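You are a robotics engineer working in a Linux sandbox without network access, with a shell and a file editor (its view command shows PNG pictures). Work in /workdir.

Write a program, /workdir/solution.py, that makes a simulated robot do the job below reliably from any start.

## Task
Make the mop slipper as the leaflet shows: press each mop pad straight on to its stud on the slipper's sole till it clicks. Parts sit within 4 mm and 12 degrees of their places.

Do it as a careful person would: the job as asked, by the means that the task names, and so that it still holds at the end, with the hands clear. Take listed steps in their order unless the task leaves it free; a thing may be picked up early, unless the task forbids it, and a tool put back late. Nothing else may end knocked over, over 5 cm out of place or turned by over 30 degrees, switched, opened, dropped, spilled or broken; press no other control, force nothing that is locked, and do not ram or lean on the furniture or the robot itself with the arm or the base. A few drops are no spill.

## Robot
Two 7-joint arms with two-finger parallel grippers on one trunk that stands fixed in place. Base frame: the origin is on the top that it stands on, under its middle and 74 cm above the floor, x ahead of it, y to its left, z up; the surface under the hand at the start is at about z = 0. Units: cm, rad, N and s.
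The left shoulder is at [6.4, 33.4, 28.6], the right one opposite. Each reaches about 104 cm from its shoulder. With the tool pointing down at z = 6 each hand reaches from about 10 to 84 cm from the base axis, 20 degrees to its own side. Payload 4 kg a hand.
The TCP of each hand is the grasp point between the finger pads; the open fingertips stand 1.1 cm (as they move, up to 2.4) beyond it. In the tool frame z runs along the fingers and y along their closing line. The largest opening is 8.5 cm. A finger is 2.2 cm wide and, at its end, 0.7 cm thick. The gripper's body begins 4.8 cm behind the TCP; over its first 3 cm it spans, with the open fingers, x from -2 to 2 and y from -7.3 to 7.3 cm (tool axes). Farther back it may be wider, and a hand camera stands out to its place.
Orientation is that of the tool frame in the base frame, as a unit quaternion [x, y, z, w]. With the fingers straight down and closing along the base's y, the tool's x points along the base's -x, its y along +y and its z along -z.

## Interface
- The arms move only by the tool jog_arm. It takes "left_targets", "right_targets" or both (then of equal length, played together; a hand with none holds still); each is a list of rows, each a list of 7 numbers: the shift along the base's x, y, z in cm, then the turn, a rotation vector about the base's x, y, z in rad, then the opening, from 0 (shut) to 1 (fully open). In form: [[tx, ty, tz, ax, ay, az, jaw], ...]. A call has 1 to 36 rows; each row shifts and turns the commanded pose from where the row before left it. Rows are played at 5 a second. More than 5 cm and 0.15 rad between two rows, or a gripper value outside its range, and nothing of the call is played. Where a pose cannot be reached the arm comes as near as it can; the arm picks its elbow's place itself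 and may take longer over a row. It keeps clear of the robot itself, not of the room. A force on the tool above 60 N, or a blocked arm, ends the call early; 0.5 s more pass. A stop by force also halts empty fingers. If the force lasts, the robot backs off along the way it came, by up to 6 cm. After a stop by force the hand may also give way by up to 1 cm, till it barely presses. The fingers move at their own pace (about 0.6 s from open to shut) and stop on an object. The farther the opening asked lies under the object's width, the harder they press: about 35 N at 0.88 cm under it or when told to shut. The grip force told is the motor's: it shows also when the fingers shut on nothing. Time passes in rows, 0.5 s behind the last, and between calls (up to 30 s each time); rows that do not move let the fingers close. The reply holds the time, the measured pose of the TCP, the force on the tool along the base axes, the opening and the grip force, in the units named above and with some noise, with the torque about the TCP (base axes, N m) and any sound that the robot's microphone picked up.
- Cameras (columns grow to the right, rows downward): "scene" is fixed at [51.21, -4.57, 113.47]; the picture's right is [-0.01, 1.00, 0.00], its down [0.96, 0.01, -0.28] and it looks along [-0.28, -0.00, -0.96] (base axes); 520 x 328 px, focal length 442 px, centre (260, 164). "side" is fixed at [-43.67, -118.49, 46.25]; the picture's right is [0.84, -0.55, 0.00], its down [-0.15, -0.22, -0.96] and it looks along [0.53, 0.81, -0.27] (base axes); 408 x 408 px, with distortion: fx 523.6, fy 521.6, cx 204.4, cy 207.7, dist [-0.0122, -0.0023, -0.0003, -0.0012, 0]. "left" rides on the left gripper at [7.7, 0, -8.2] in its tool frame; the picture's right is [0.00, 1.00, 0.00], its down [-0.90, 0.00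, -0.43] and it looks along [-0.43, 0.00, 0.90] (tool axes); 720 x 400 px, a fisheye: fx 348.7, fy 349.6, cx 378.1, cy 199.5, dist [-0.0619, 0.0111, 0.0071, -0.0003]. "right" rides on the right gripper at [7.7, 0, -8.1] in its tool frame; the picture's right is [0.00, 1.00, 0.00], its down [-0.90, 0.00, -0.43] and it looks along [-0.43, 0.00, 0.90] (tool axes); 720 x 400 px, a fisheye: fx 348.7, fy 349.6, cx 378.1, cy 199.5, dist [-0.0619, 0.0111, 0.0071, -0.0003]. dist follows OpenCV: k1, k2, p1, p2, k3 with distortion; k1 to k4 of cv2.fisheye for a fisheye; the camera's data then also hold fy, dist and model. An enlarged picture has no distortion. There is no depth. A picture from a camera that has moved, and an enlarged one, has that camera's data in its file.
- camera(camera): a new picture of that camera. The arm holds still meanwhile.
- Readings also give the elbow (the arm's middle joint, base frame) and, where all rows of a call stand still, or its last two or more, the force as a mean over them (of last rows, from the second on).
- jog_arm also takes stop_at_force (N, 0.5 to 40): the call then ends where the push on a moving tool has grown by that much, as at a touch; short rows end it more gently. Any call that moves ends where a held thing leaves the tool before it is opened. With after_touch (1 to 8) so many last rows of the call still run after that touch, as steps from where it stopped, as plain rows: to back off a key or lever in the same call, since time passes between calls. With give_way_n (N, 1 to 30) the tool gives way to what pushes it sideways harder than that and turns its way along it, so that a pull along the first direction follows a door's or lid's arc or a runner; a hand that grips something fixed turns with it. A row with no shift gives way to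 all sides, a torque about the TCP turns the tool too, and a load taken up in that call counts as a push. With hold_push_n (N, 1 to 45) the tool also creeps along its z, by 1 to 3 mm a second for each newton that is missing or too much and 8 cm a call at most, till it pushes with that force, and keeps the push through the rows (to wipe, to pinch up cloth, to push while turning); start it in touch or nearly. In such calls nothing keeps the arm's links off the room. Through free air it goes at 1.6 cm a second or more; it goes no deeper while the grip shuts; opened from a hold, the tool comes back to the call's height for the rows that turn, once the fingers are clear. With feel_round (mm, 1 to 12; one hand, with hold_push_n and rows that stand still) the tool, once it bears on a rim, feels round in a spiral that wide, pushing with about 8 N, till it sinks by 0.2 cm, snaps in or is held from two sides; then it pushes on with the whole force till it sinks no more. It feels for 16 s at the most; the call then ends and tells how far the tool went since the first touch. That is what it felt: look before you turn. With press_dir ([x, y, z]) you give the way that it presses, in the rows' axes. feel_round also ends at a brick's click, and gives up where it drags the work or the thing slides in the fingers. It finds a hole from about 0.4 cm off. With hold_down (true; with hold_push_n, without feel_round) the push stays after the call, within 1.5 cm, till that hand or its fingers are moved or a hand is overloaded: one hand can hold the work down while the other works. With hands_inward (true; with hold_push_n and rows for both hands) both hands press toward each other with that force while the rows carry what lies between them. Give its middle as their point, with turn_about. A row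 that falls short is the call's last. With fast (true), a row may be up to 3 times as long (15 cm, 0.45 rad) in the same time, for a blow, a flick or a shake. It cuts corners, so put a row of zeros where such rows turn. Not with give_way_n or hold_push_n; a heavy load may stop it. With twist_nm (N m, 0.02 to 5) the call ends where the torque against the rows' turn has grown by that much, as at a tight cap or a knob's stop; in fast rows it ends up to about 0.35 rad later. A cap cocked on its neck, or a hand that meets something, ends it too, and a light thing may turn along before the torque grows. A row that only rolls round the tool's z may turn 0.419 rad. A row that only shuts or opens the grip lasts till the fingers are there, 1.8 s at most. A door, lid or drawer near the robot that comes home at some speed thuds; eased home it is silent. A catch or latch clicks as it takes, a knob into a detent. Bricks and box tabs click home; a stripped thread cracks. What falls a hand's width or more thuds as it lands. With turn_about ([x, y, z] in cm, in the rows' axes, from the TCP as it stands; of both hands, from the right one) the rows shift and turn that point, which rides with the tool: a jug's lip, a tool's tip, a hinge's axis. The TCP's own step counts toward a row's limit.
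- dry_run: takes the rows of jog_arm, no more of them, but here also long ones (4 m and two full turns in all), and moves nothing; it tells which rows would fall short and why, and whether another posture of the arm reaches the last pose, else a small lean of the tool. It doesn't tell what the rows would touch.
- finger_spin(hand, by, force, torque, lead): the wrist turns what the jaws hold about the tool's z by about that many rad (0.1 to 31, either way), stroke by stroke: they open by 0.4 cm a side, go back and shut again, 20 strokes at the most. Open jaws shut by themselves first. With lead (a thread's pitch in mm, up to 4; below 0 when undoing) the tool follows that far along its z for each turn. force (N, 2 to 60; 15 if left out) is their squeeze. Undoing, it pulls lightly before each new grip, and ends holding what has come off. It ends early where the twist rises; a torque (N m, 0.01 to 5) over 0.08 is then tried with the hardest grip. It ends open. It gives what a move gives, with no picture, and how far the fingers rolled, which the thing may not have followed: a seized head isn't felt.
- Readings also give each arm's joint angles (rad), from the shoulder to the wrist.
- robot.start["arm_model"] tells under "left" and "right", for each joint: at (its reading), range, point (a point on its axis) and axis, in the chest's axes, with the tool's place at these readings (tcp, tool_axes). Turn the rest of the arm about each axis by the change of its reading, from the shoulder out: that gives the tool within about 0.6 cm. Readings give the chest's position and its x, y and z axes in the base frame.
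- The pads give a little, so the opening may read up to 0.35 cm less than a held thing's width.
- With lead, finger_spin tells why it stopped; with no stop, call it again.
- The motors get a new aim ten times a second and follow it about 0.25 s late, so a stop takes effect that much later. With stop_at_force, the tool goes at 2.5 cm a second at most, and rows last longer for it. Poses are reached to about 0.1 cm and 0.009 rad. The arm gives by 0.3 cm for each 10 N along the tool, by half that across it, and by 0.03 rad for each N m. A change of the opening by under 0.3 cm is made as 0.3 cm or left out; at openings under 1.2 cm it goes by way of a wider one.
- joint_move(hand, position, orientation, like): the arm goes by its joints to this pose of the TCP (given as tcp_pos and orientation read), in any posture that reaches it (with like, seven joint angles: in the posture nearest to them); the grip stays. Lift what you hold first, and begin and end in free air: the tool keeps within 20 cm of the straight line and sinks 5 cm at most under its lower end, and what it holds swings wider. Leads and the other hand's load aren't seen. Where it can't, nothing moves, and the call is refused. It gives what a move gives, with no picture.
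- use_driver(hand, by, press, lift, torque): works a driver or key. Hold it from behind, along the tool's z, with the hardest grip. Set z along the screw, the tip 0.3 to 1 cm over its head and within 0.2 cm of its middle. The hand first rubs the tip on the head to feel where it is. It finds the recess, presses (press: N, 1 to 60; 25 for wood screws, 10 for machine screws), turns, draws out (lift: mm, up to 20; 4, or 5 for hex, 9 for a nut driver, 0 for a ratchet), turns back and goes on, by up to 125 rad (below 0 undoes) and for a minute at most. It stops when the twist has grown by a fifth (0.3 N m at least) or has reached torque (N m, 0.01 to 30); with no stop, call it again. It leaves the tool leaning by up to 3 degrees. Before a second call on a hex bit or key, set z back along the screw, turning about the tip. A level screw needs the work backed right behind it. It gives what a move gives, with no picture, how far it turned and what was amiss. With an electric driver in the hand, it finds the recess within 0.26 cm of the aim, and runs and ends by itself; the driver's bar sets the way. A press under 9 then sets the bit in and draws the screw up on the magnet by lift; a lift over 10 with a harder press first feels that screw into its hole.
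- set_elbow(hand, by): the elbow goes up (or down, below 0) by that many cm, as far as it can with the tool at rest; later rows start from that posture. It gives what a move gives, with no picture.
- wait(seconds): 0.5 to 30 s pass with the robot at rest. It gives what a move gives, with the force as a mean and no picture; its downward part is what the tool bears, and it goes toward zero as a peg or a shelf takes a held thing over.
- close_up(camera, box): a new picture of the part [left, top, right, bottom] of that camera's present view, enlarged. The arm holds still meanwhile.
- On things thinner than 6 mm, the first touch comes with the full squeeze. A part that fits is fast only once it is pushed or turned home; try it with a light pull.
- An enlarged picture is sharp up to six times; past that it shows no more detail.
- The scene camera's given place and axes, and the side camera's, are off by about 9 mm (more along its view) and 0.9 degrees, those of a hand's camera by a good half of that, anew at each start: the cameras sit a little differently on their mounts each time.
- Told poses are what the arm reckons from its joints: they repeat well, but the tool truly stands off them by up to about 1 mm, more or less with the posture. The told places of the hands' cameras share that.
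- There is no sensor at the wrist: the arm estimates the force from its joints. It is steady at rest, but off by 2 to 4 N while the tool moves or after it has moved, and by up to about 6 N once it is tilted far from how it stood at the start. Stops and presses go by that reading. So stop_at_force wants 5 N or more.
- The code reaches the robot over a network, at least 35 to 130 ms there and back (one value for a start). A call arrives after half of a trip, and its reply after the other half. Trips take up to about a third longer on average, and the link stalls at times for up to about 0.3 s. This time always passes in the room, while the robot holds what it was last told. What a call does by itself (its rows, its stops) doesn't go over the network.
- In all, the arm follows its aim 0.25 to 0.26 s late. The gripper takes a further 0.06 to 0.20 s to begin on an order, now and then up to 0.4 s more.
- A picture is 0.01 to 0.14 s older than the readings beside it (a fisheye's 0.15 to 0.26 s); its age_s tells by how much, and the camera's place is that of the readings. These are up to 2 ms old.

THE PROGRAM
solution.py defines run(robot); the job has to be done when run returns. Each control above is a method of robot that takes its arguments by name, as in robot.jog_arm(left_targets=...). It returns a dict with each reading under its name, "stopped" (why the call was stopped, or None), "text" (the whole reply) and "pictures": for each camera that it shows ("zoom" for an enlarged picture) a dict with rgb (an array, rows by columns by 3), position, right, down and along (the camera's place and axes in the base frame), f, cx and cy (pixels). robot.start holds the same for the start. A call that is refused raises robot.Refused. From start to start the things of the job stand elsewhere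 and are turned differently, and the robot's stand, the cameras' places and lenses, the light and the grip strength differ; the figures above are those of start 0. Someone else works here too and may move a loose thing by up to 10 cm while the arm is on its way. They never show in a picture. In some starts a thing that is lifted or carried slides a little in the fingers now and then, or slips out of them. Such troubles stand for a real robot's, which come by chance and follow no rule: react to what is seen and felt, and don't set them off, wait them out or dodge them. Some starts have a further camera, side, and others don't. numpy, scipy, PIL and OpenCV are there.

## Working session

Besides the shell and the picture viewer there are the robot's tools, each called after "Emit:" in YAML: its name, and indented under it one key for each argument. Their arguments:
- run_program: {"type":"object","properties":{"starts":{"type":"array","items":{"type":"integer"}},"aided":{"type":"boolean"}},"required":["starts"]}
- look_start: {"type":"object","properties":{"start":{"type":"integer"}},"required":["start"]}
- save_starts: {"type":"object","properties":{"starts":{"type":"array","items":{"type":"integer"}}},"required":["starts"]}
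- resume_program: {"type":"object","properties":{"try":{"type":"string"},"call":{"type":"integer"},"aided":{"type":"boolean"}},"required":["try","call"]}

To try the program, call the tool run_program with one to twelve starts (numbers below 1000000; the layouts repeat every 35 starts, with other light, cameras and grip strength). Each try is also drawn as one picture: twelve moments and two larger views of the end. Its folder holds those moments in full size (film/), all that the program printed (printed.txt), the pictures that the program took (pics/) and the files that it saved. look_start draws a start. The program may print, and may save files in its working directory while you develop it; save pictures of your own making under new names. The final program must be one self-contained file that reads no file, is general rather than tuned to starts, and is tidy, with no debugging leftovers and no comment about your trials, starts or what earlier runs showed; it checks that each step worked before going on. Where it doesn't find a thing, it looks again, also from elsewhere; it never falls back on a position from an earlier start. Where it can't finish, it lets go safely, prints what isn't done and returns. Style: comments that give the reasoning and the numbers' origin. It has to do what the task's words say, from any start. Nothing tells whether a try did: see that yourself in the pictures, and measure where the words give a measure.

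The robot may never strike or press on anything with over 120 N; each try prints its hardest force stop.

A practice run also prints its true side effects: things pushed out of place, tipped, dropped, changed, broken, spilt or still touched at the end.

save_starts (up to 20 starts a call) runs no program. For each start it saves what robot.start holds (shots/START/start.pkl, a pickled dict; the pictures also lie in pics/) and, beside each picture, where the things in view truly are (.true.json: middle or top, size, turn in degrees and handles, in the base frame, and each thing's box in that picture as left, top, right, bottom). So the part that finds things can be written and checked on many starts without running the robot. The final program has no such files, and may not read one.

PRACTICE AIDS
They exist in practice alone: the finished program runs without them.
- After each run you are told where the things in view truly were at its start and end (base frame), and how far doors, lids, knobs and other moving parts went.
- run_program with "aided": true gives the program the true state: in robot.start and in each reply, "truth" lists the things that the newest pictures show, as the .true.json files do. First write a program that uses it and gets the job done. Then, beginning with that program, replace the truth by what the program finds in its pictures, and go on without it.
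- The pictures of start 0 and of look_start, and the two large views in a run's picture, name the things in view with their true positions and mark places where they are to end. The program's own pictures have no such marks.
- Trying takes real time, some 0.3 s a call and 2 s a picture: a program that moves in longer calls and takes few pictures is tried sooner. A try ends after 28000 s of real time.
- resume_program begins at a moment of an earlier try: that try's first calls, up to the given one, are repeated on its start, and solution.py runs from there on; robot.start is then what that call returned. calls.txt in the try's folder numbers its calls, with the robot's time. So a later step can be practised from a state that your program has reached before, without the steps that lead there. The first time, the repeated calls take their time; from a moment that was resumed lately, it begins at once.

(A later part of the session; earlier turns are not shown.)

```bash
cd /workdir/dev; cat src/g_job.py
```

```text
# -------------------------------------------------------------------- the job
UP = np.array([0, 0, 1.0])
WIDE_BOX, SLIPPER_BOX = [178, 0, 578, 400], [213, 35, 543, 365]     # squares of a hand's picture
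HIGH, LOW = 46, 24          # cm from camera to slipper; from HIGH the fingers clear the leaflet
HOVER = 9.0                 # cm before a grasp at which the pad is measured
PINCH = 1.5                 # cm beyond the TCP: 0.7 cm up the fingers from their tips
# Between seated pads' cores there is 1.3 cm, and only the last 0.9 cm of a finger is thinner
# than that. So a pad is taken by its top 0.75 cm for mounting, and lower down just to be moved.
MOUNT_PINCH_Z, FETCH_PINCH_Z = 2.65, 2.0
FETCH_TILTS = (0, 0.3, -0.3, 0.55, -0.55, 0.8, -0.8, -1.0, -1.15)
LOOK_BACK, LOOK_UP = 6.5, 5.0   # from here the camera sees the stud past the held pad
MOST_PUSH = 48.0            # N: push fits take up to 45, and the robot stops at 60
# The socket finds the pin from 0.2 cm off. After a miss the aim goes round in such steps.
AIM_OFFSETS = [(0, 0), (0, 0), (0.22, 0), (-0.22, 0), (0, 0.22), (0, -0.22)]


class Unfinished(Exception):
    """A step of the job can't be done."""


@dataclass
class Grasp:
    hand: Hand
    pad: Pad
    turn: float             # the tool's yaw less the pad's
    tilt: float = 0.0
    for_mounting: bool = True
    postures: np.ndarray = None
    costs: np.ndarray = None

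    @property
    def width(self):
        return SHAPES[self.pad.kind].width(self.turn + np.pi / 2)

    @property
    def opening(self):
        return min(self.width + 1.8, FULL_OPENING)

    def pose(self, foot=0.0):
        axes = tool_axes(self.pad.pose[2] + self.turn, self.tilt)
        height = foot + (MOUNT_PINCH_Z if self.for_mounting else FETCH_PINCH_Z)
        return placed(self.pad.pose, (*SHAPES[self.pad.kind].grip, height)) - PINCH * axes[:, 2], axes


def approach(position, axes):
    """Stations along the fingers' line, down to a pose."""
    return [position - back * axes[:, 2] for back in (HOVER, HOVER / 2, 0)]


def mounting(position, axes):
    """Stations from the look at a stud to the seat on it."""
    return [position + LOOK_UP * UP - LOOK_BACK * axes[:, 0], position + LOOK_UP * UP, position]


def square_turns(kind):
    """Turns of the tool at which the fingers close across a pad's width, on parallel faces."""
    return np.pi / 2 * np.array([1, 3, 0, 2] if kind == "square" else [1, 3])


class Job:
    def __init__(self, robot):
        self.link = Link(robot)
        self.hands = [Hand(self.link, side) for side in ("left", "right")]
        self.scene = Camera("scene")
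        self.room = Room([hand.arm.foot for hand in self.hands])
        self.rng = np.random.default_rng(0)
        self.table = grid((40, 0), 100, 0.5, 0)
        self.bare = np.zeros(self.table.shape[:2], bool)    # where the table was seen bare
        self.last_place = None                              # of the pad that is being handled

    # ------------------------------------------------------------ getting about
    def other(self, hand):
        return self.hands[hand is self.hands[0]]

    def planner(self, hand, opening=None, without=()):
        other = self.other(hand)
        centres, radii = other.arm.balls(other.rest, hand_balls(FULL_OPENING))
        robot_balls = np.vstack([MAST, np.c_[centres[0], radii]])
        return Planner(hand.arm, self.room, robot_balls, hand.balls(opening), self.rng, without)

    def move(self, hand, postures, costs):
        """Takes the hand to the best of the postures. Returns its number, or None if it didn't get there."""
        if not len(postures) or not self.send_to_rest(self.other(hand)):
            return None
        planner = self.planner(hand)
        number, route = planner.best_route(hand.joints, postures, costs)
        if route is None:
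            return None
        hand.resting = False
        legs = [leg for a, b in zip(route, route[1:]) for leg in planner.legs(a, b)]
        return number if all(hand.swing(leg) for leg in legs) else None

    def send_to_rest(self, hand):
        for _ in range(3):
            if not hand.resting:
                hand.resting = self.move(hand, hand.rest[None], np.zeros(1)) is not None
        return hand.resting

    def spread_arms(self):
        """Both hands go up and out to the sides, clear of the cameras and of each other."""
        for hand in self.hands:
            hand.jog(np.maximum(hand.aim[0], (-np.inf, -np.inf, 42)))
            hand.rest = hand.joints
        for hand in self.hands + self.hands[:1]:
            axes = [tool_axes(hand.outward * yaw) for yaw in (0.4, 1.4, 2.4)]
            _, postures, costs = self.planner(hand).postures(hand.joints, [[(12, hand.outward * 68, 46)]] * 3, axes)
            if abs(hand.aim[0][1]) < 67:
                self.move(hand, postures, costs)
            hand.rest, hand.resting = hand.joints, True

    def aim_camera(self, hand, target, distance, avoid=()):
        """Points the hand's camera at a target, from a side not to be avoided. Returns that side."""
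        ways = [(yaw, tilt) for yaw in np.arange(12) * np.pi / 6 for tilt in (0, 0.3, -0.3, -0.6)
                if all(abs(wrap(yaw - used)) > 1.5 for used in avoid)]
        axes = [tool_axes(*way) for way in ways]
        stations = [[target - a @ (CAMERA_AT + distance * CAMERA_ALONG)] for a in axes]
        which, postures, costs = self.planner(hand).postures(hand.joints, stations, axes, least=2, tries=9)
        number = self.move(hand, postures, costs + 3 * np.abs(np.array(ways)[which, 1]))
        return None if number is None else ways[which[number]][0]

    def views_of(self, targets):
        """Wide pictures of the targets, each by the nearer hand that can look there."""
        for target in targets:
            for hand in sorted(self.hands, key=lambda hand: np.linalg.norm(hand.arm.foot[:2] - target)):
                if self.aim_camera(hand, np.r_[target, SOLE_Z], HIGH) is not None:
                    yield hand.look()
                    break

    def scene_view(self):
        for hand in self.hands:
            self.send_to_rest(hand)
        return self.link.look(self.scene)

    # ----------------------------------------------------------------- looking
    def find_slipper(self):
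        """Looks with the scene camera, then with the hands from above the table in front."""
        lookouts = [(x, y) for x in (35, 62, 15) for y in (0, 35, -35)]
        for view in itertools.chain([self.scene_view()], self.views_of(lookouts)):
            pose, score = search_slipper(view, view.on_plane(view.centre, STUD_Z), 55, self.room.seated)
            if score > 0.85:        # wrong places reach about 0.7
                self.place_slipper(pose)
                return view
        raise Unfinished("the slipper wasn't found")

    def place_slipper(self, pose):
        self.room.slipper = pose
        self.room.visited += list(placed(pose, STUDS[(0, -1), :2]))
        for number, pad in self.room.seated.items():
            pad.pose = np.r_[placed(pose, SLOTS[number].stud), pose[2]]

    def survey(self, hand):
        """Calibrates the hand's camera on the studs, and maps the table from the same places.

        Three sides tell the camera's shift from the slipper's place; a nearer look, once the
        leaflet is known, tells the camera's turn from its shift.
        """
        sightings, sides, views, misfit = [], [], [], np.inf
        for distance in (HIGH, HIGH, HIGH, LOW):
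            if distance == LOW:
                sides = []
                self.map_table(views)
            side = self.aim_camera(hand, np.r_[self.room.slipper[:2], STUD_Z], distance, sides)
            if side is None:
                continue
            sides.append(side)
            view, pose = hand.look(SLIPPER_BOX if distance == HIGH else WIDE_BOX), self.room.slipper
            if distance == HIGH:
                views.append(self.link.look(hand.camera))
                pose = search_slipper(view, pose, 25)[0]
            studs = sight_studs(view, pose, range(len(SLOTS)))
            if len(studs) >= (len(SLOTS) if distance == HIGH else 5):
                sightings.append((view, list(studs), view.project(np.array(list(studs.values())))))
                pose, misfit = calibrate(hand.camera, sightings, pose)
                self.place_slipper(pose)
        for view in views:
            self.note_pads(view)
        return len(sightings) >= 3 and misfit < 0.7

    def map_table(self, views):
        for view in views:
            self.bare |= view.sample(view.bare(self.room.slipper), self.table) > 0.5
        pose, score = find_leaflet(self.bare, self.table, self.room.slipper)
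        if score > 0.87:
            self.room.leaflet = pose

    def note_pads(self, view):
        """Enters the loose pads that a view shows, and strikes out those whose place is bare."""
        bare, fresh = view.bare(self.room.slipper), []
        for blob in (blob for colour in ("red", "teal") for blob in blobs(view, colour, 0, bare)):
            over_sole = view.on_plane(blob.pixels.mean(0), SOLE_Z + PAD_HEIGHT / 2)
            if blob.free.mean() < 0.5 or self.room.over_sole(over_sole):
                continue
            pad, misfit = blob.identify()
            if misfit > 3:
                continue
            if blob.free.mean() < 0.85 or misfit > 1.5:     # partly hidden: it may be of another kind
                pad.blur += 1
            if view.camera is self.scene:                   # that camera isn't calibrated
                pad.blur += 0.4
            twins = [old for old in self.room.pads if old.colour == pad.colour and old not in fresh
                     and np.linalg.norm(old.pose[:2] - pad.pose[:2]) < 4.5]
            if all(pad.blur < 1.5 * old.blur + 0.05 for old in twins):
                self.room.pads = [old for old in self.room.pads if old not in twins] + [pad]
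                self.room.visited.append(pad.pose[:2])
                twins = [pad]
            fresh += twins
        if view.camera is not self.scene:
            self.room.pads = [pad for pad in self.room.pads if pad in fresh
                              or view.sample(bare, grid(pad.pose, 1, 1, PAD_HEIGHT / 2)).min() < 0.5]

    def pads_for(self, slot):
        return [pad for pad in self.room.pads if (pad.colour, pad.kind) == (slot.colour, slot.kind)]

    def search(self, slot):
        """Looks where the pad last was, at doubtful pads, and then all over the table."""
        likely = [] if self.last_place is None else [self.last_place]
        likely += [pad.pose[:2] for pad in self.room.pads if pad.colour == slot.colour and pad.blur > 0.3]
        everywhere = sorted(itertools.product((-5, 25, 55, 85), (-75, -45, -15, 15, 45, 75)),
                            key=lambda place: np.linalg.norm(place - self.room.slipper[:2]))
        scene = (self.scene_view() for _ in range(1))
        for view in itertools.chain(self.views_of(likely), scene, self.views_of(everywhere)):
            self.note_pads(view)
            if self.pads_for(slot):
                return
        raise Unfinished(f"{slot} wasn't found")

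    # ------------------------------------------------------- choosing a grasp
    def reach_cost(self, hand, postures):
        """A change of hands costs the other one's way to its rest."""
        return travel(hand.joints, postures) + 3 * (not self.other(hand).resting)

    def mounting_grasp(self, pads, number):
        """The best upright grasp from which the same hand can also seat the pad; None if none."""
        slot, found = SLOTS[number], []
        turns, period = square_turns(slot.kind), 2 * np.pi / SHAPES[slot.kind].symmetry
        seated = Pad(slot.colour, slot.kind, np.r_[placed(self.room.slipper, slot.stud), self.room.slipper[2]])
        for hand in self.hands:
            seats = [Grasp(hand, seated, turn).pose(SOLE_Z) for turn in turns]
            planner = self.planner(hand, Grasp(hand, seated, turns[0]).width, list(self.room.seated.values()))
            seat, seat_postures, seat_costs = planner.postures(
                hand.joints, [mounting(*pose) for pose in seats], [pose[1] for pose in seats])
            for pad, turn in itertools.product(pads, turns):
                grasp, suits = Grasp(hand, pad, turn), np.abs(wrap(turns[seat] - turn, period)) < 0.1
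                if not suits.any():
                    continue
                planner = self.planner(hand, grasp.opening, [pad])
                _, grasp.postures, costs = planner.postures(hand.joints, [approach(*grasp.pose())], [grasp.pose()[1]])
                if len(costs):
                    carry = travel(grasp.postures[:, None], seat_postures[suits]) + seat_costs[suits]
                    grasp.costs = costs + carry.min(1) + 2 * pad.blur
                    found.append(grasp)
        return self.cheapest(found)

    def fetching_grasp(self, pads):
        """The best of all grasps, tilted and askew ones too, for a pad that has to be moved first."""
        found = []
        for hand, pad, turn in itertools.product(self.hands, pads, np.arange(16) * np.pi / 8):
            grasps = [Grasp(hand, pad, turn, tilt, False) for tilt in FETCH_TILTS]
            if grasps[0].width > FULL_OPENING - 0.7 or np.linalg.norm(pad.pose[:2] - hand.arm.foot[:2]) > 104:
                continue
            poses = [grasp.pose() for grasp in grasps]
            which, postures, costs = self.planner(hand, grasps[0].opening, [pad]).postures(
                hand.joints, [approach(*pose) for pose in poses], [pose[1] for pose in poses], tries=9)
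            askew = np.abs(wrap(square_turns(pad.kind) - turn)).min()
            for k in np.unique(which):
                grasps[k].postures = postures[which == k]
                grasps[k].costs = costs[which == k] + 3 * abs(grasps[k].tilt) + 6 * askew + 2 * pad.blur
                found.append(grasps[k])
        return self.cheapest(found)

    def cheapest(self, grasps):
        return min(grasps, key=lambda g: (g.costs + self.reach_cost(g.hand, g.postures)).min(), default=None)

    # ----------------------------------------------------------- handling a pad
    def pick(self, grasp):
        """Measures the pad from close by, takes it and lifts it. False if that has to be planned anew."""
        hand, expected = grasp.hand, grasp.pad
        self.last_place = expected.pose[:2]
        hand.jog(opening=grasp.opening, rest=2)
        if self.move(hand, grasp.postures, grasp.costs) is None:
            return False
        self.note_pads(hand.look(WIDE_BOX))
        period = 2 * np.pi / SHAPES[expected.kind].symmetry
        for pad in self.pads_for(expected):
            turned = wrap(pad.pose[2] - expected.pose[2], period)
            if pad is not expected and np.linalg.norm(pad.pose[:2] - expected.pose[:2]) < 1 and abs(turned) < 0.12:
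                pad.pose[2] = expected.pose[2] + turned
                grasp.pad = pad
                break
        else:
            if expected in self.room.pads:
                self.room.pads.remove(expected)
            return False
        position, axes = grasp.pose()
        above = approach(position, axes)[0]
        if hand.jog(above, axes) and hand.jog(position, step=0.5, stop_at_force=9):
            hand.jog(opening=0, rest=3)
            hand.hold = self.measure_hold(grasp)
        if hand.hold:
            self.room.pads.remove(grasp.pad)
        else:
            hand.jog(opening=grasp.opening, rest=3)
        hand.jog(above, axes, step=1.5)
        return hand.still_holds()

    def measure_hold(self, grasp):
        """How the pad sits in the fingers, seen while it still stands on the table; None if badly."""
        hand, pad = grasp.hand, grasp.pad
        width = hand.read("gripper_width")
        if width < 2 or (grasp.for_mounting and abs(width - grasp.width) > 0.4):
            return None
        view, pose, foot = hand.look(WIDE_BOX), pad.pose, 0
        position, axes = hand.pose
        yaw = np.arctan2(-axes[0, 1], axes[1, 1])
        if grasp.for_mounting:
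            middle = view.project(np.r_[pad.pose[:2], PAD_HEIGHT / 2])
            blob = min(blobs(view, pad.colour, 0, view.bare(self.room.slipper)), default=None,
                       key=lambda blob: np.linalg.norm(blob.pixels.mean(0) - middle))
            if blob is None:
                return None
            pose, foot, misfit = blob.fit(pad.kind, pad.pose, 0.15)
            if misfit > 2 or abs(wrap(yaw - pose[2] - grasp.turn)) > 0.1:
                return None
        pad.pose = pose
        return Hold(pad, grasp.tilt, wrap(yaw - pose[2]), axes.T @ (np.r_[pose[:2], foot] - position), view)

    def free_places(self, hand):
        """Places on the bare table at a handy distance, the roomiest and nearest first."""
        room_round = cv2.distanceTransform(self.bare.astype(np.uint8), cv2.DIST_L2, 5)[::6, ::6] * 0.5
        places = self.table[::6, ::6][room_round > 4.5]
        clear = np.minimum(self.room.distance(places), room_round[room_round > 4.5] + 1.5)
        reach = np.linalg.norm(places - hand.arm.foot, axis=1)
        way = cdist(places[:, :2], [hand.aim[0][:2], self.room.slipper[:2]]).sum(1)
        cost = 0.05 * way - np.minimum(clear, 9)
        good = (clear > 5) & (reach > 27) & (reach < 68)
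        return places[good][np.argsort(cost[good])]

    def set_down(self, hand, number=None):
        """Stands the held pad on the table, where it can be taken for slot `number` if one is given."""
        hold, tried = hand.hold, []
        for place in self.free_places(hand):
            if len(tried) == 25 or not hand.still_holds():
                break
            if any(np.linalg.norm(place - old) < 5 for old in tried):
                continue
            tried.append(place)
            poses = [hold.tool_pose((*place[:2], yaw), 0) for yaw in np.arange(12) * np.pi / 6]
            which, postures, costs = self.planner(hand, hand.read("gripper_width") + 1.5).postures(
                hand.joints, [approach(*pose) for pose in poses], [pose[1] for pose in poses], least=0.6, tries=9)
            if not len(which):
                continue
            k = which[np.argmin(costs + travel(hand.joints, postures))]
            pad = Pad(hold.pad.colour, hold.pad.kind, np.r_[place[:2], k * np.pi / 6], 0.3)
            if number is not None and self.mounting_grasp([pad], number) is None:
                continue
            if self.move(hand, postures[which == k], costs[which == k]) is None or not hand.still_holds():
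                continue
            position, axes = poses[k]
            self.last_place = place[:2]
            hand.jog(position, axes, step=0.4, stop_at_force=7)
            landed = hand.pose[0][2] < position[2] + 1.5        # if not, something lies in the way
            if landed:
                hand.jog(opening=min(hand.read("gripper_width") + 1.5, FULL_OPENING), rest=3)
                hand.hold = None
                self.room.pads.append(pad)
            hand.jog(approach(position, axes)[0], axes, step=1.5)
        return not hand.still_holds()

    def mount(self, hand, number):
        """Carries the held pad to its stud and presses it on. False if it isn't on."""
        hold, slot = hand.hold, SLOTS[number]
        stud, symmetry = placed(self.room.slipper, slot.stud), SHAPES[slot.kind].symmetry
        turns = np.arange(symmetry) * 2 * np.pi / symmetry
        seats = [hold.tool_pose((*stud, self.room.slipper[2] + turn), SOLE_Z) for turn in turns]
        planner = self.planner(hand, hand.read("gripper_width"), list(self.room.seated.values()))
        which, postures, costs = planner.postures(hand.joints, [mounting(*s) for s in seats], [s[1] for s in seats],
                                                  tries=48)
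        k = self.move(hand, postures, costs)
        if k is None:
            return False
        seat, axes = seats[which[k]]
        for offset in AIM_OFFSETS:
            if not hand.jog(mounting(seat, axes)[0], axes) or not hand.still_holds():
                return False
            view = hand.look(WIDE_BOX)
            if hold.slide(view) > 0.1:
                return False
            stud = self.measure_stud(view, number)
            if stud is None:
                self.slipper_lost = True
                return False
            target = stud[:2] + spin(self.room.slipper[2]) @ offset
            seat, axes = hold.tool_pose((*target, self.room.slipper[2] + turns[which[k]]), SOLE_Z)
            if hand.jog(seat + LOOK_UP * UP, axes) and hand.jog(seat + 1.2 * UP, step=0.5, stop_at_force=9, rest=1):
                # Poses are reached to 0.1 cm but read to 0.01 cm: take the rest out.
                position, measured = hand.pose
                hand.shift(np.r_[target - (position + measured @ hold.socket)[:2], 0], rest=2)
                if self.press(hand):
                    hand.jog(opening=hand.read("gripper_width") + 0.6, rest=3)
                    hand.hold = None
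                    self.room.seated[number] = Pad(slot.colour, slot.kind, np.r_[stud[:2], self.room.slipper[2]])
            hand.jog(seat + (LOOK_UP + 2) * UP, axes, step=1.0)
            if number in self.room.seated:
                return True
        return False

    def measure_stud(self, view, number):
        """Where a stud is now, as the slipper lies loose in its cradle; None if it isn't seen."""
        studs = sight_studs(view, self.room.slipper, [k for k in range(len(SLOTS)) if k not in self.room.seated])
        if number not in studs:
            return None
        seen, before = np.array(list(studs.values()))[:, :2], self.room.slipper

        def misses(pose):       # studs are good to 0.03 cm; with only one, the yaw stays
            return np.r_[(placed(pose, STUDS[list(studs), :2]) - seen).ravel() / 0.03, (pose[2] - before[2]) / 0.02]

        self.place_slipper(least_squares(misses, before, loss="soft_l1").x)
        return studs[number]

    def press(self, hand):
        """Pushes straight down, harder step by step, till it clicks; then takes the push off."""
        snaps, idle = self.link.sounds.count("snap"), hand.read("contact_force")[2]
        hand.shift(-1.6 * UP, step=0.2, stop_at_force=6)
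        for _ in range(12):
            push = hand.read("contact_force")[2] - idle
            if self.link.sounds.count("snap") > snaps or push > MOST_PUSH - 2:
                break
            # The arm gives by 0.3 cm for 10 N.
            if not hand.shift(-0.03 * min(7, MOST_PUSH - push) * UP, rest=1):
                break
        hand.jog(np.r_[hand.aim[0][:2], hand.pose[0][2]])
        return self.link.sounds.count("snap") > snaps

    # -------------------------------------------------------------- the steps
    def fit_pad(self, number):
        slot, self.last_place = SLOTS[number], None
        for _ in range(16):
            if not self.pads_for(slot):
                self.search(slot)
            pads = self.pads_for(slot)
            grasp = self.mounting_grasp(pads, number) or self.fetching_grasp(pads)
            if grasp is None:
                raise Unfinished(f"no hand gets at {slot}")
            if not self.pick(grasp):
                continue
            hand, self.slipper_lost = grasp.hand, False
            if grasp.for_mounting and self.mount(hand, number):
                return
            if hand.still_holds() and not self.set_down(hand, number) and not self.set_down(hand):
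                raise Unfinished(f"there is no room to put {slot} down")
            if self.slipper_lost:
                self.find_slipper()
        raise Unfinished(f"{slot} didn't click on")

    def do(self):
        self.spread_arms()
        first_view = self.find_slipper()
        self.note_pads(first_view)
        for hand in self.hands:
            self.survey(hand) or self.survey(hand)
        for number in range(len(SLOTS)):
            self.fit_pad(number)


def run(robot):
    job = Job(robot)
    try:
        job.do()
    except Unfinished as trouble:
        print("Not done:", trouble)
```

```bash
cd /workdir/dev; cat src/e_vision.py src/f_hand.py
```

```text
# --------------------------------------------------------------- the pictures
CAMERA_AT, CAMERA_ALONG = np.array([7.7, 0, -8.2]), np.array([-0.43, 0, 0.903])    # in tool axes
RAY_ANGLES = np.linspace(0, 1.35, 3000)


class Camera:
    """What is learnt about one camera: its mounting error and the table's colour in it."""

    def __init__(self, name):
        self.name = name
        self.error = np.zeros(6)        # shift and turn in the camera's own axes
        self.table = None


class View:
    """A picture and the geometry of its rays."""

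    def __init__(self, picture, camera):
        self.rgb, self.camera = picture["rgb"].astype(np.float32), camera
        self.told_position = np.array(picture["position"])
        self.told_axes = Rotation.from_matrix(np.c_[picture["right"], picture["down"], picture["along"]])
        self.focal = np.array([picture["f"], picture.get("fy", picture["f"])])
        self.centre = np.array([picture["cx"], picture["cy"]]) - 0.5
        self.radii = np.tan(RAY_ANGLES)
        if picture.get("model") == "fisheye":
            self.radii = RAY_ANGLES * np.polyval([*picture["dist"][::-1], 1], RAY_ANGLES ** 2)
        self.grey = np.log(self.rgb.mean(2) + 10)

    def place(self, error=None):
        """The camera's true position and axes."""
        error = self.camera.error if error is None else error
        return (self.told_position + self.told_axes.as_matrix() @ error[:3],
                (self.told_axes * Rotation.from_rotvec(error[3:])).as_matrix())

    def project(self, points, error=None):
        position, axes = self.place(error)
        local = (points - position) @ axes
        off = np.linalg.norm(local[..., :2], axis=-1, keepdims=True) + 1e-9
        radius = np.interp(np.arctan2(off, local[..., 2:]), RAY_ANGLES, self.radii)
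        return local[..., :2] / off * radius * self.focal + self.centre

    def on_plane(self, pixels, height):
        """Where the pixels' rays meet a level plane; far away for rays that don't."""
        position, axes = self.place()
        flat = (pixels - self.centre) / self.focal
        radius = np.linalg.norm(flat, axis=-1, keepdims=True) + 1e-9
        angle = np.interp(radius, self.radii, RAY_ANGLES)
        rays = np.concatenate([flat / radius * np.sin(angle), np.cos(angle)], -1) @ axes.T
        return position + rays * (height - position[2]) / np.minimum(rays[..., 2:], -0.05)

    def sample(self, image, points):
        """The image's values at a 2-D array of points in the room; zero outside the picture."""
        return cv2.remap(image.astype(np.float32), self.project(points).astype(np.float32), None, cv2.INTER_LINEAR)

    def coloured(self, colour):
        """The pixels that show a pad's colour.

        Red pads have five times as much red as green, teal ones five times as much green as
        red; table, wood, lining and denim stay under 1.7 times. A blurred edge is put halfway
        between the values on its two sides.
        """
        red, green, blue = np.moveaxis(cv2.GaussianBlur(self.rgb, (0, 0), 0.6), 2, 0)
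        value = red - 2.1 * green if colour == "red" else green - 1.55 * red
        sure = (value > 3) & (blue < 1.3 * np.maximum(red, green))
        near = np.ones((7, 7))
        halfway = value > (cv2.erode(value, near) + cv2.dilate(value, near)) / 2
        return sure | (halfway & (cv2.dilate(sure.astype(np.uint8), near[:5, :5]) > 0))

    def bare(self, slipper):
        """The pixels that show the table, whose colour is the commonest one round the slipper.

        Ratios of colours hardly change in shadows. The wood of cradle and floor lies 0.2 from
        the table in log(blue / green); the dark fingers mirror the table's colour.
        """
        logs = np.log(cv2.GaussianBlur(self.rgb, (0, 0), 1.0) + 4)
        colours = np.dstack([logs[..., (0, 2)] - logs[..., 1:2], self.grey])
        if self.camera.table is None:
            seen = self.sample(colours, grid(slipper, 30, 1.5, 0)).reshape(-1, 3)
            seen = seen[np.linalg.norm(seen[:, :2], axis=1) > 0.2]      # greys are robot, sole or paper
            if not len(seen):
                return np.zeros(self.grey.shape, bool)
            self.camera.table = seen[(cdist(seen / (1, 1, 3), seen / (1, 1, 3)) < 0.06).sum(1).argmax()]
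        off = colours - self.camera.table
        return (np.linalg.norm(off[..., :2] / (0.11, 0.16), axis=-1) < 1) & (off[..., 2] > -0.95)


def grid(centre, span, pitch, height):
    """Points of a level square; the first index runs along x, the second along y."""
    steps = np.arange(-round(span / pitch), round(span / pitch) + 1) * pitch
    return np.stack(np.meshgrid(centre[0] + steps, centre[1] + steps, [height], indexing="ij"), -1)[:, :, 0]


def ring(inner, outer, pitch):
    """An averaging kernel between two radii."""
    radius = np.linalg.norm(grid((0, 0), outer, pitch, 0), axis=-1)
    kernel = ((radius >= inner) & (radius <= outer)).astype(np.float32)
    return kernel / kernel.sum()


def best_match(maps, offsets, points, yaws):
    """The pose (x, y, yaw) on a grid at which the maps, read at their offsets, have the highest mean."""
    pitch = points[1, 0, 0] - points[0, 0, 0]
    border, size = int(np.linalg.norm(offsets, axis=1).max() / pitch) + 2, len(points)
    maps = [np.pad(values, border) for values in maps]
    best, pose = -np.inf, None
    for yaw in yaws:
        corners = np.round(offsets @ spin(yaw).T / pitch).astype(int) + border
        total = sum(values[i:i + size, j:j + size] for values, (i, j) in zip(maps, corners))
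        peak = np.unravel_index(total.argmax(), total.shape)
        if total[peak] > best:
            best, pose = total[peak], np.array([*points[peak][:2], yaw])
    return pose, best / len(maps)


def search_slipper(view, centre, span, seated=()):
    """The slipper's rough pose, by its pattern of studs and seated pads, and how well that fits.

    The studs mirror the room, so they may be brighter or darker than the sole. What marks
    them is a spot of any shade on an even ground.
    """
    pitch = 0.2
    points = grid(centre, span, pitch, STUD_Z)
    grey = view.sample(view.grey, points)
    disc, ground = ring(0, STUD_RADIUS, pitch), ring(1.05, 1.5, pitch)
    level = cv2.filter2D(grey, -1, ground)
    uneven = cv2.filter2D(grey ** 2, -1, ground) - level ** 2
    spot = cv2.filter2D(grey ** 2, -1, disc) - 2 * level * cv2.filter2D(grey, -1, disc) + level ** 2
    studs = cv2.dilate(spot / (spot + 3 * np.abs(uneven) + 0.03 ** 2), np.ones((3, 3)))
    pads = {colour: cv2.filter2D(view.sample(view.coloured(colour), points), -1, ring(0, 1.8, pitch))
            for colour in {SLOTS[number].colour for number in seated}}
    maps = [pads[slot.colour] if number in seated else studs for number, slot in enumerate(SLOTS)]
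    return best_match(maps, STUDS[:, :2], points, np.radians(np.arange(0, 360, 2)))


def find_stud(view, near, span):
    """The middle of the stud's rim within span of a point, and how clear the rim is.

    Edges count by how well they run round a circle, whichever side is the brighter one.
    """
    pitch, reach = 0.03, 0.9
    points = grid(near, span + reach, pitch, STUD_Z)
    grey = cv2.GaussianBlur(view.sample(view.grey, points), (0, 0), 1.0)
    slope = cv2.Sobel(grey, -1, 0, 1) + 1j * cv2.Sobel(grey, -1, 1, 0)
    edges = slope ** 2 / (np.abs(slope) + 0.06) ** 1.5      # squaring drops the sign
    offsets = grid((0, 0), reach, pitch, 0) @ (1, 1j, 0)
    rim = np.exp(-0.5 * ((np.abs(offsets) - STUD_RADIUS) / 0.04) ** 2)
    kernel = rim / rim.sum() * np.exp(2j * np.angle(offsets))
    score = cv2.filter2D(edges.real, -1, kernel.real) + cv2.filter2D(edges.imag, -1, kernel.imag)
    inner = slice(len(rim) // 2, -(len(rim) // 2))
    score, points = score[inner, inner], points[inner, inner]
    weight = np.maximum(score - 0.9 * score.max(), 0) + 1e-12
    return np.tensordot(weight, points, 2) / weight.sum(), score.max()


def sight_studs(view, slipper, numbers, span=0.6):
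    """The clearly seen ones of these studs near their expected places, by number."""
    found, pads = {}, view.coloured("red") | view.coloured("teal")
    for number in numbers:
        near = placed(slipper, STUDS[number])
        if view.sample(view.grey, grid(near, span + 0.6, span + 0.6, STUD_Z)).min() > 0:
            point, clarity = find_stud(view, near, span)
            # The bare sole scores 0.01 and a stud 0.25 or more, but tufts in front of it look round, too.
            if clarity > 0.12 and view.sample(pads, grid(point, 0.9, 0.3, STUD_Z)).mean() < 0.3:
                found[number] = point
    return found


def calibrate(camera, sightings, slipper):
    """Fits the camera's mounting error and the slipper's pose to studs seen from several sides.

    sightings: views, each with the studs' numbers and pixels. Returns the pose and the misfit.
    The arm's own error of up to 1 mm is about two pixels; the mounts are off by about 4 mm
    and 0.01 rad along each axis.
    """
    spread = np.repeat([0.4, 0.01], 3)

    def misses(x):
        pixels = [view.project(placed(x[6:], STUDS[numbers]), x[:6]) - seen for view, numbers, seen in sightings]
        return np.r_[np.vstack(pixels).ravel() / 2, x[:6] / spread]

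    fit = least_squares(misses, np.r_[camera.error, slipper], loss="soft_l1", x_scale="jac")
    camera.error = fit.x[:6]
    return fit.x[6:], np.sqrt(np.mean(fit.fun ** 2))


DIRECTIONS = np.radians(np.arange(0, 360, 5))
NORMALS = np.c_[np.cos(DIRECTIONS), np.sin(DIRECTIONS)]


@dataclass
class Blob:
    """A patch of pad colour, by its outermost pixel in each of the DIRECTIONS on a level plane."""
    view: View
    colour: str
    height: float
    pixels: np.ndarray
    free: np.ndarray        # where that pixel is the pad's own edge, with nothing in front of it

    @property
    def extents(self):
        return (self.view.on_plane(self.pixels, self.height)[:, :2] * NORMALS).sum(1)

    @property
    def blur(self):
        """How many cm a pixel covers here."""
        corners = self.view.on_plane(self.pixels.mean(0) + [(0, 0), (1, 0), (0, 1)], self.height)
        return np.linalg.norm(corners[1:] - corners[0], axis=1).max()

    def model_extents(self, kind, pose):
        """How far the plate and the tufts of a pad would seem to reach in each direction."""
        camera, outline = self.view.place()[0], SHAPES[kind].outline

        def seen(corners, above):
            scale = (camera[2] - self.height) / (camera[2] - self.height - above)
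            return ((camera[:2] + (placed(pose, corners) - camera[:2]) * scale) @ NORMALS.T).max(0)

        return np.maximum(seen(outline, 0), seen(outline, PLATE_HEIGHT)), seen(inset(outline, TUFT_INSET), PAD_HEIGHT)

    def fit(self, kind, pose):
        """Fits a pad's pose. Returns it and the misfit in spreads.

        On the camera's side the outline is the plate's sharp edge; on the far side it is
        the ragged tufts, which count far less.
        """
        extents, sharp = self.extents, 0.02 + 0.8 * self.blur
        for floor in (0.3, 0):
            plate, tufts = self.model_extents(kind, pose)
            spread = floor + sharp + np.interp(tufts - plate, (-0.5, -0.1), (0, 0.25))

            def misses(pose):
                miss = (extents - np.maximum(*self.model_extents(kind, pose))) / spread
                return np.where(self.free, miss, np.maximum(miss, 0.05 * miss))     # a hidden edge may fall short

            fit = least_squares(misses, pose, loss="soft_l1", max_nfev=25)
            pose = fit.x
        return pose, np.sqrt(np.mean(fit.fun ** 2))

    def identify(self):
        """The upright pad that explains this patch best, and its misfit."""
        guesses, extents = [], self.extents
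        for kind in {slot.kind for slot in SLOTS if slot.colour == self.colour}:
            tries = []
            for yaw in np.arange(0, 2 * np.pi / SHAPES[kind].symmetry, np.pi / 12):
                pose = np.r_[self.view.on_plane(self.pixels.mean(0), PAD_HEIGHT / 2)[:2], yaw]
                miss = extents - np.maximum(*self.model_extents(kind, pose))
                shift = 2 * miss @ NORMALS / len(NORMALS)
                tries.append((np.abs(miss - NORMALS @ shift).mean(), pose + (*shift, 0)))
            pose, misfit = self.fit(kind, min(tries, key=lambda t: t[0])[1])
            guesses.append((Pad(self.colour, kind, pose, self.blur), misfit))
        return min(guesses, key=lambda guess: guess[1])


def blobs(view, colour, height, background):
    """The patches of a colour. An edge is free where the background shows just beyond it."""
    mask = cv2.morphologyEx(view.coloured(colour).astype(np.uint8), cv2.MORPH_CLOSE, np.ones((3, 3)))
    for contour in cv2.findContours(mask, cv2.RETR_EXTERNAL, cv2.CHAIN_APPROX_NONE)[0]:
        pixels = contour[:, 0].astype(float)
        points = view.on_plane(pixels, height)
        if len(pixels) < 16 or not 2.5 < np.ptp(points[:, :2], axis=0).max() < 18:
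            continue
        outermost = (points[:, :2] @ NORMALS.T).argmax(0)
        edge = points[outermost]
        outward = view.project(edge + 0.1 * np.c_[NORMALS, 0 * DIRECTIONS]) - pixels[outermost]
        outward /= np.linalg.norm(outward, axis=1, keepdims=True)
        # The contour runs through the last pixels inside, and blur rounds the corners off.
        blob = Blob(view, colour, height, pixels[outermost] + outward, None)
        beyond = (blob.pixels + (3 + 0.15 / blob.blur) * outward).astype(np.float32)
        blob.free = cv2.remap(background.astype(np.uint8), beyond[None], None, cv2.INTER_NEAREST)[0] > 0
        yield blob


def find_leaflet(bare, points, slipper):
    """The leaflet's pose from a map of the bare table: it covers a strip with two square corners."""
    half = LEAFLET_WIDTH / 2
    along, back = np.linspace(1.5 - half, half - 1.5, 12), (1.5, 2.5, 3.5, 4.5)
    covered = [(x, 1) for x in along] + [(side * (half - 1), y) for side in (-1, 1) for y in back]
    clear = [(x, -1) for x in along] + [(side * (half + 1 + y / 4), y) for side in (-1, 1) for y in back]
    bare = cv2.blur(bare.astype(np.float32), (3, 3))
    near = np.linalg.norm(points[..., :2] - slipper[:2], axis=-1) < 55      # a farther one is not in the way
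    maps = [(1 - bare) * near] * len(covered) + [bare] * len(clear)
    return best_match(maps, np.array(covered + clear), points, np.radians(np.arange(0, 360, 2)))


def slide_between(before, after, hold_points):
    """By how many cm the held pad has moved in the picture, found by matching patches of its tufts."""
    detail = [view.grey - cv2.GaussianBlur(view.grey, (0, 0), 8) for view in (before, after)]
    half, reach, moved = 28, 45, 0.0
    for column, row in before.project(hold_points).astype(int):
        patch = detail[0][row - half:row + half, column - half:column + half]
        window = cv2.getRectSubPix(detail[1], (2 * (half + reach),) * 2, (column - 0.5, row - 0.5))
        _, match, _, corner = cv2.minMaxLoc(cv2.matchTemplate(window, patch, cv2.TM_CCOEFF_NORMED))
        moved = max(moved, np.hypot(*np.subtract(corner, reach)) if match > 0.4 else reach)
    return moved * np.linalg.norm(hold_points[0] - before.place()[0]) / before.focal[0]


# ------------------------------------------------------------------ the hands
class Link:
    """Makes the calls, and keeps the newest readings and what the microphone heard."""

    def __init__(self, robot):
        self.robot, self.readings, self.sounds = robot, robot.start, []

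    def call(self, name, **arguments):
        reply = getattr(self.robot, name)(**arguments)
        if "left_tcp_pos" in reply:
            self.readings = reply
        for line in reply["text"].splitlines():
            if line.startswith("heard"):
                self.sounds += [sound for sound in ("snap", "pop") if sound in line]
        return reply

    def look(self, camera, box=None):
        if box is None:
            return View(self.call("camera", camera=camera.name)["pictures"][camera.name], camera)
        return View(self.call("close_up", camera=camera.name, box=box)["pictures"]["zoom"], camera)


@dataclass
class Hold:
    """A pad in the fingers."""
    pad: Pad
    tilt: float             # of the tool when the pad is level
    turn: float             # the tool's yaw less the pad's
    socket: np.ndarray      # in tool axes
    view: View = None       # how the pad looked when it was taken, if it was measured then

    def tool_pose(self, pose, height):
        """Where the tool has to be to put the pad's foot at this pose and height."""
        axes = tool_axes(pose[2] + self.turn, self.tilt)
        return np.r_[pose[:2], height] - axes @ self.socket, axes

    def slide(self, view):
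        """By how many cm the pad seems to have moved in the fingers since it was taken."""
        # Three patches on the line through the socket, well inside the pad and between the fingers.
        length = np.ptp(SHAPES[self.pad.kind].outline[:, 1])
        tufts = [(*spin(self.turn) @ (share * length, 0), PAD_HEIGHT - 0.5) for share in (-0.22, 0, 0.22)]
        return slide_between(self.view, view, placed(self.pad.pose, tufts))

    def balls(self):
        """Balls inside the pad's corners, in tool axes."""
        outline = SHAPES[self.pad.kind].outline
        corners = np.c_[inset(outline, 1.4), np.full(len(outline), PAD_HEIGHT / 2)]
        return np.c_[corners @ tool_axes(self.turn, self.tilt) + self.socket, np.full(len(outline), 1.6)]


class Hand:
    """One arm with its gripper and its camera."""

    def __init__(self, link, side):
        self.link, self.side = link, side
        self.outward = 1 if side == "left" else -1
        self.arm = Arm(link.readings["arm_model"][side], np.array(link.readings["chest position"]))
        self.opening = FULL_OPENING
        self.camera = Camera(side)
        self.hold = None
        self.rest = self.joints             # where it waits while the other one works
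        self.resting = True
        self.aim = self.pose                # rows count from the commanded pose

    def read(self, name):
        return np.array(self.link.readings[f"{self.side}_{name}"])

    @property
    def pose(self):
        return self.read("tcp_pos"), Rotation.from_quat(self.read("orientation")).as_matrix()

    @property
    def joints(self):
        return self.read("joint angles")

    def balls(self, opening=None):
        """The hand as it is, with what it holds; or empty, at a given opening."""
        balls = hand_balls(opening or max(self.opening, self.read("gripper_width")))
        return np.vstack([balls, self.hold.balls()]) if self.hold and not opening else balls

    @property
    def socket(self):
        """Where the held pad's socket is."""
        position, axes = self.pose
        return position + axes @ self.hold.socket

    def still_holds(self):
        """Told to shut, the fingers close fully once the pad is gone."""
        if self.hold and self.read("gripper_width") < 2:
            self.hold = None
        return self.hold is not None

    def note(self, reply, aim):
        """A stop or a pose out of reach sets the commanded pose back to the present one."""
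        arrived = not reply["stopped"] and "out of reach" not in reply["text"]
        self.aim = aim if arrived else self.pose
        return arrived

    def jog(self, position=None, axes=None, opening=None, step=3.0, rest=0, **options):
        """Goes straight, in rows of `step` cm, then rests some rows. Tells whether it arrived."""
        position = self.aim[0] if position is None else np.array(position, float)
        axes = self.aim[1] if axes is None else axes
        self.opening = self.opening if opening is None else opening
        shift, turn = position - self.aim[0], Rotation.from_matrix(axes @ self.aim[1].T).as_rotvec()
        count = int(np.clip(max(np.linalg.norm(shift) / step, np.linalg.norm(turn) / 0.12) + 1, 1, 36 - rest))
        jaw = self.opening / FULL_OPENING
        rows = [[*(shift / count).tolist(), *(turn / count).tolist(), jaw]] * count + [[0] * 6 + [jaw]] * rest
        start, reply = self.aim[0], self.link.call("jog_arm", **{f"{self.side}_targets": rows}, **options)
        arrived = self.note(reply, (position, axes))
        if "on the row's line" in reply["text"]:        # a touch keeps the aim across the way
            self.aim = start + shift * (shift @ (self.pose[0] - start)) / (shift @ shift), axes
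        return arrived

    def shift(self, by, **options):
        return self.jog(self.aim[0] + by, **options)

    def swing(self, goal, splits=2):
        """Goes by the joints to a posture. A move that is refused is tried in halves."""
        position, axes = (value[0] for value in self.arm.pose(goal))
        try:
            reply = self.link.call("joint_move", hand=self.side, position=position.tolist(), like=goal.tolist(),
                                   orientation=Rotation.from_matrix(axes).as_quat().tolist())
        except self.link.robot.Refused:
            return splits > 0 and self.swing((self.joints + goal) / 2, splits - 1) and self.swing(goal, splits - 1)
        return self.note(reply, (position, axes))

    def look(self, box=None):
        """A picture, after a rest: pictures are a quarter second old, and the arm settles slowly."""
        self.jog(rest=1)
        return self.link.look(self.camera, box)
```

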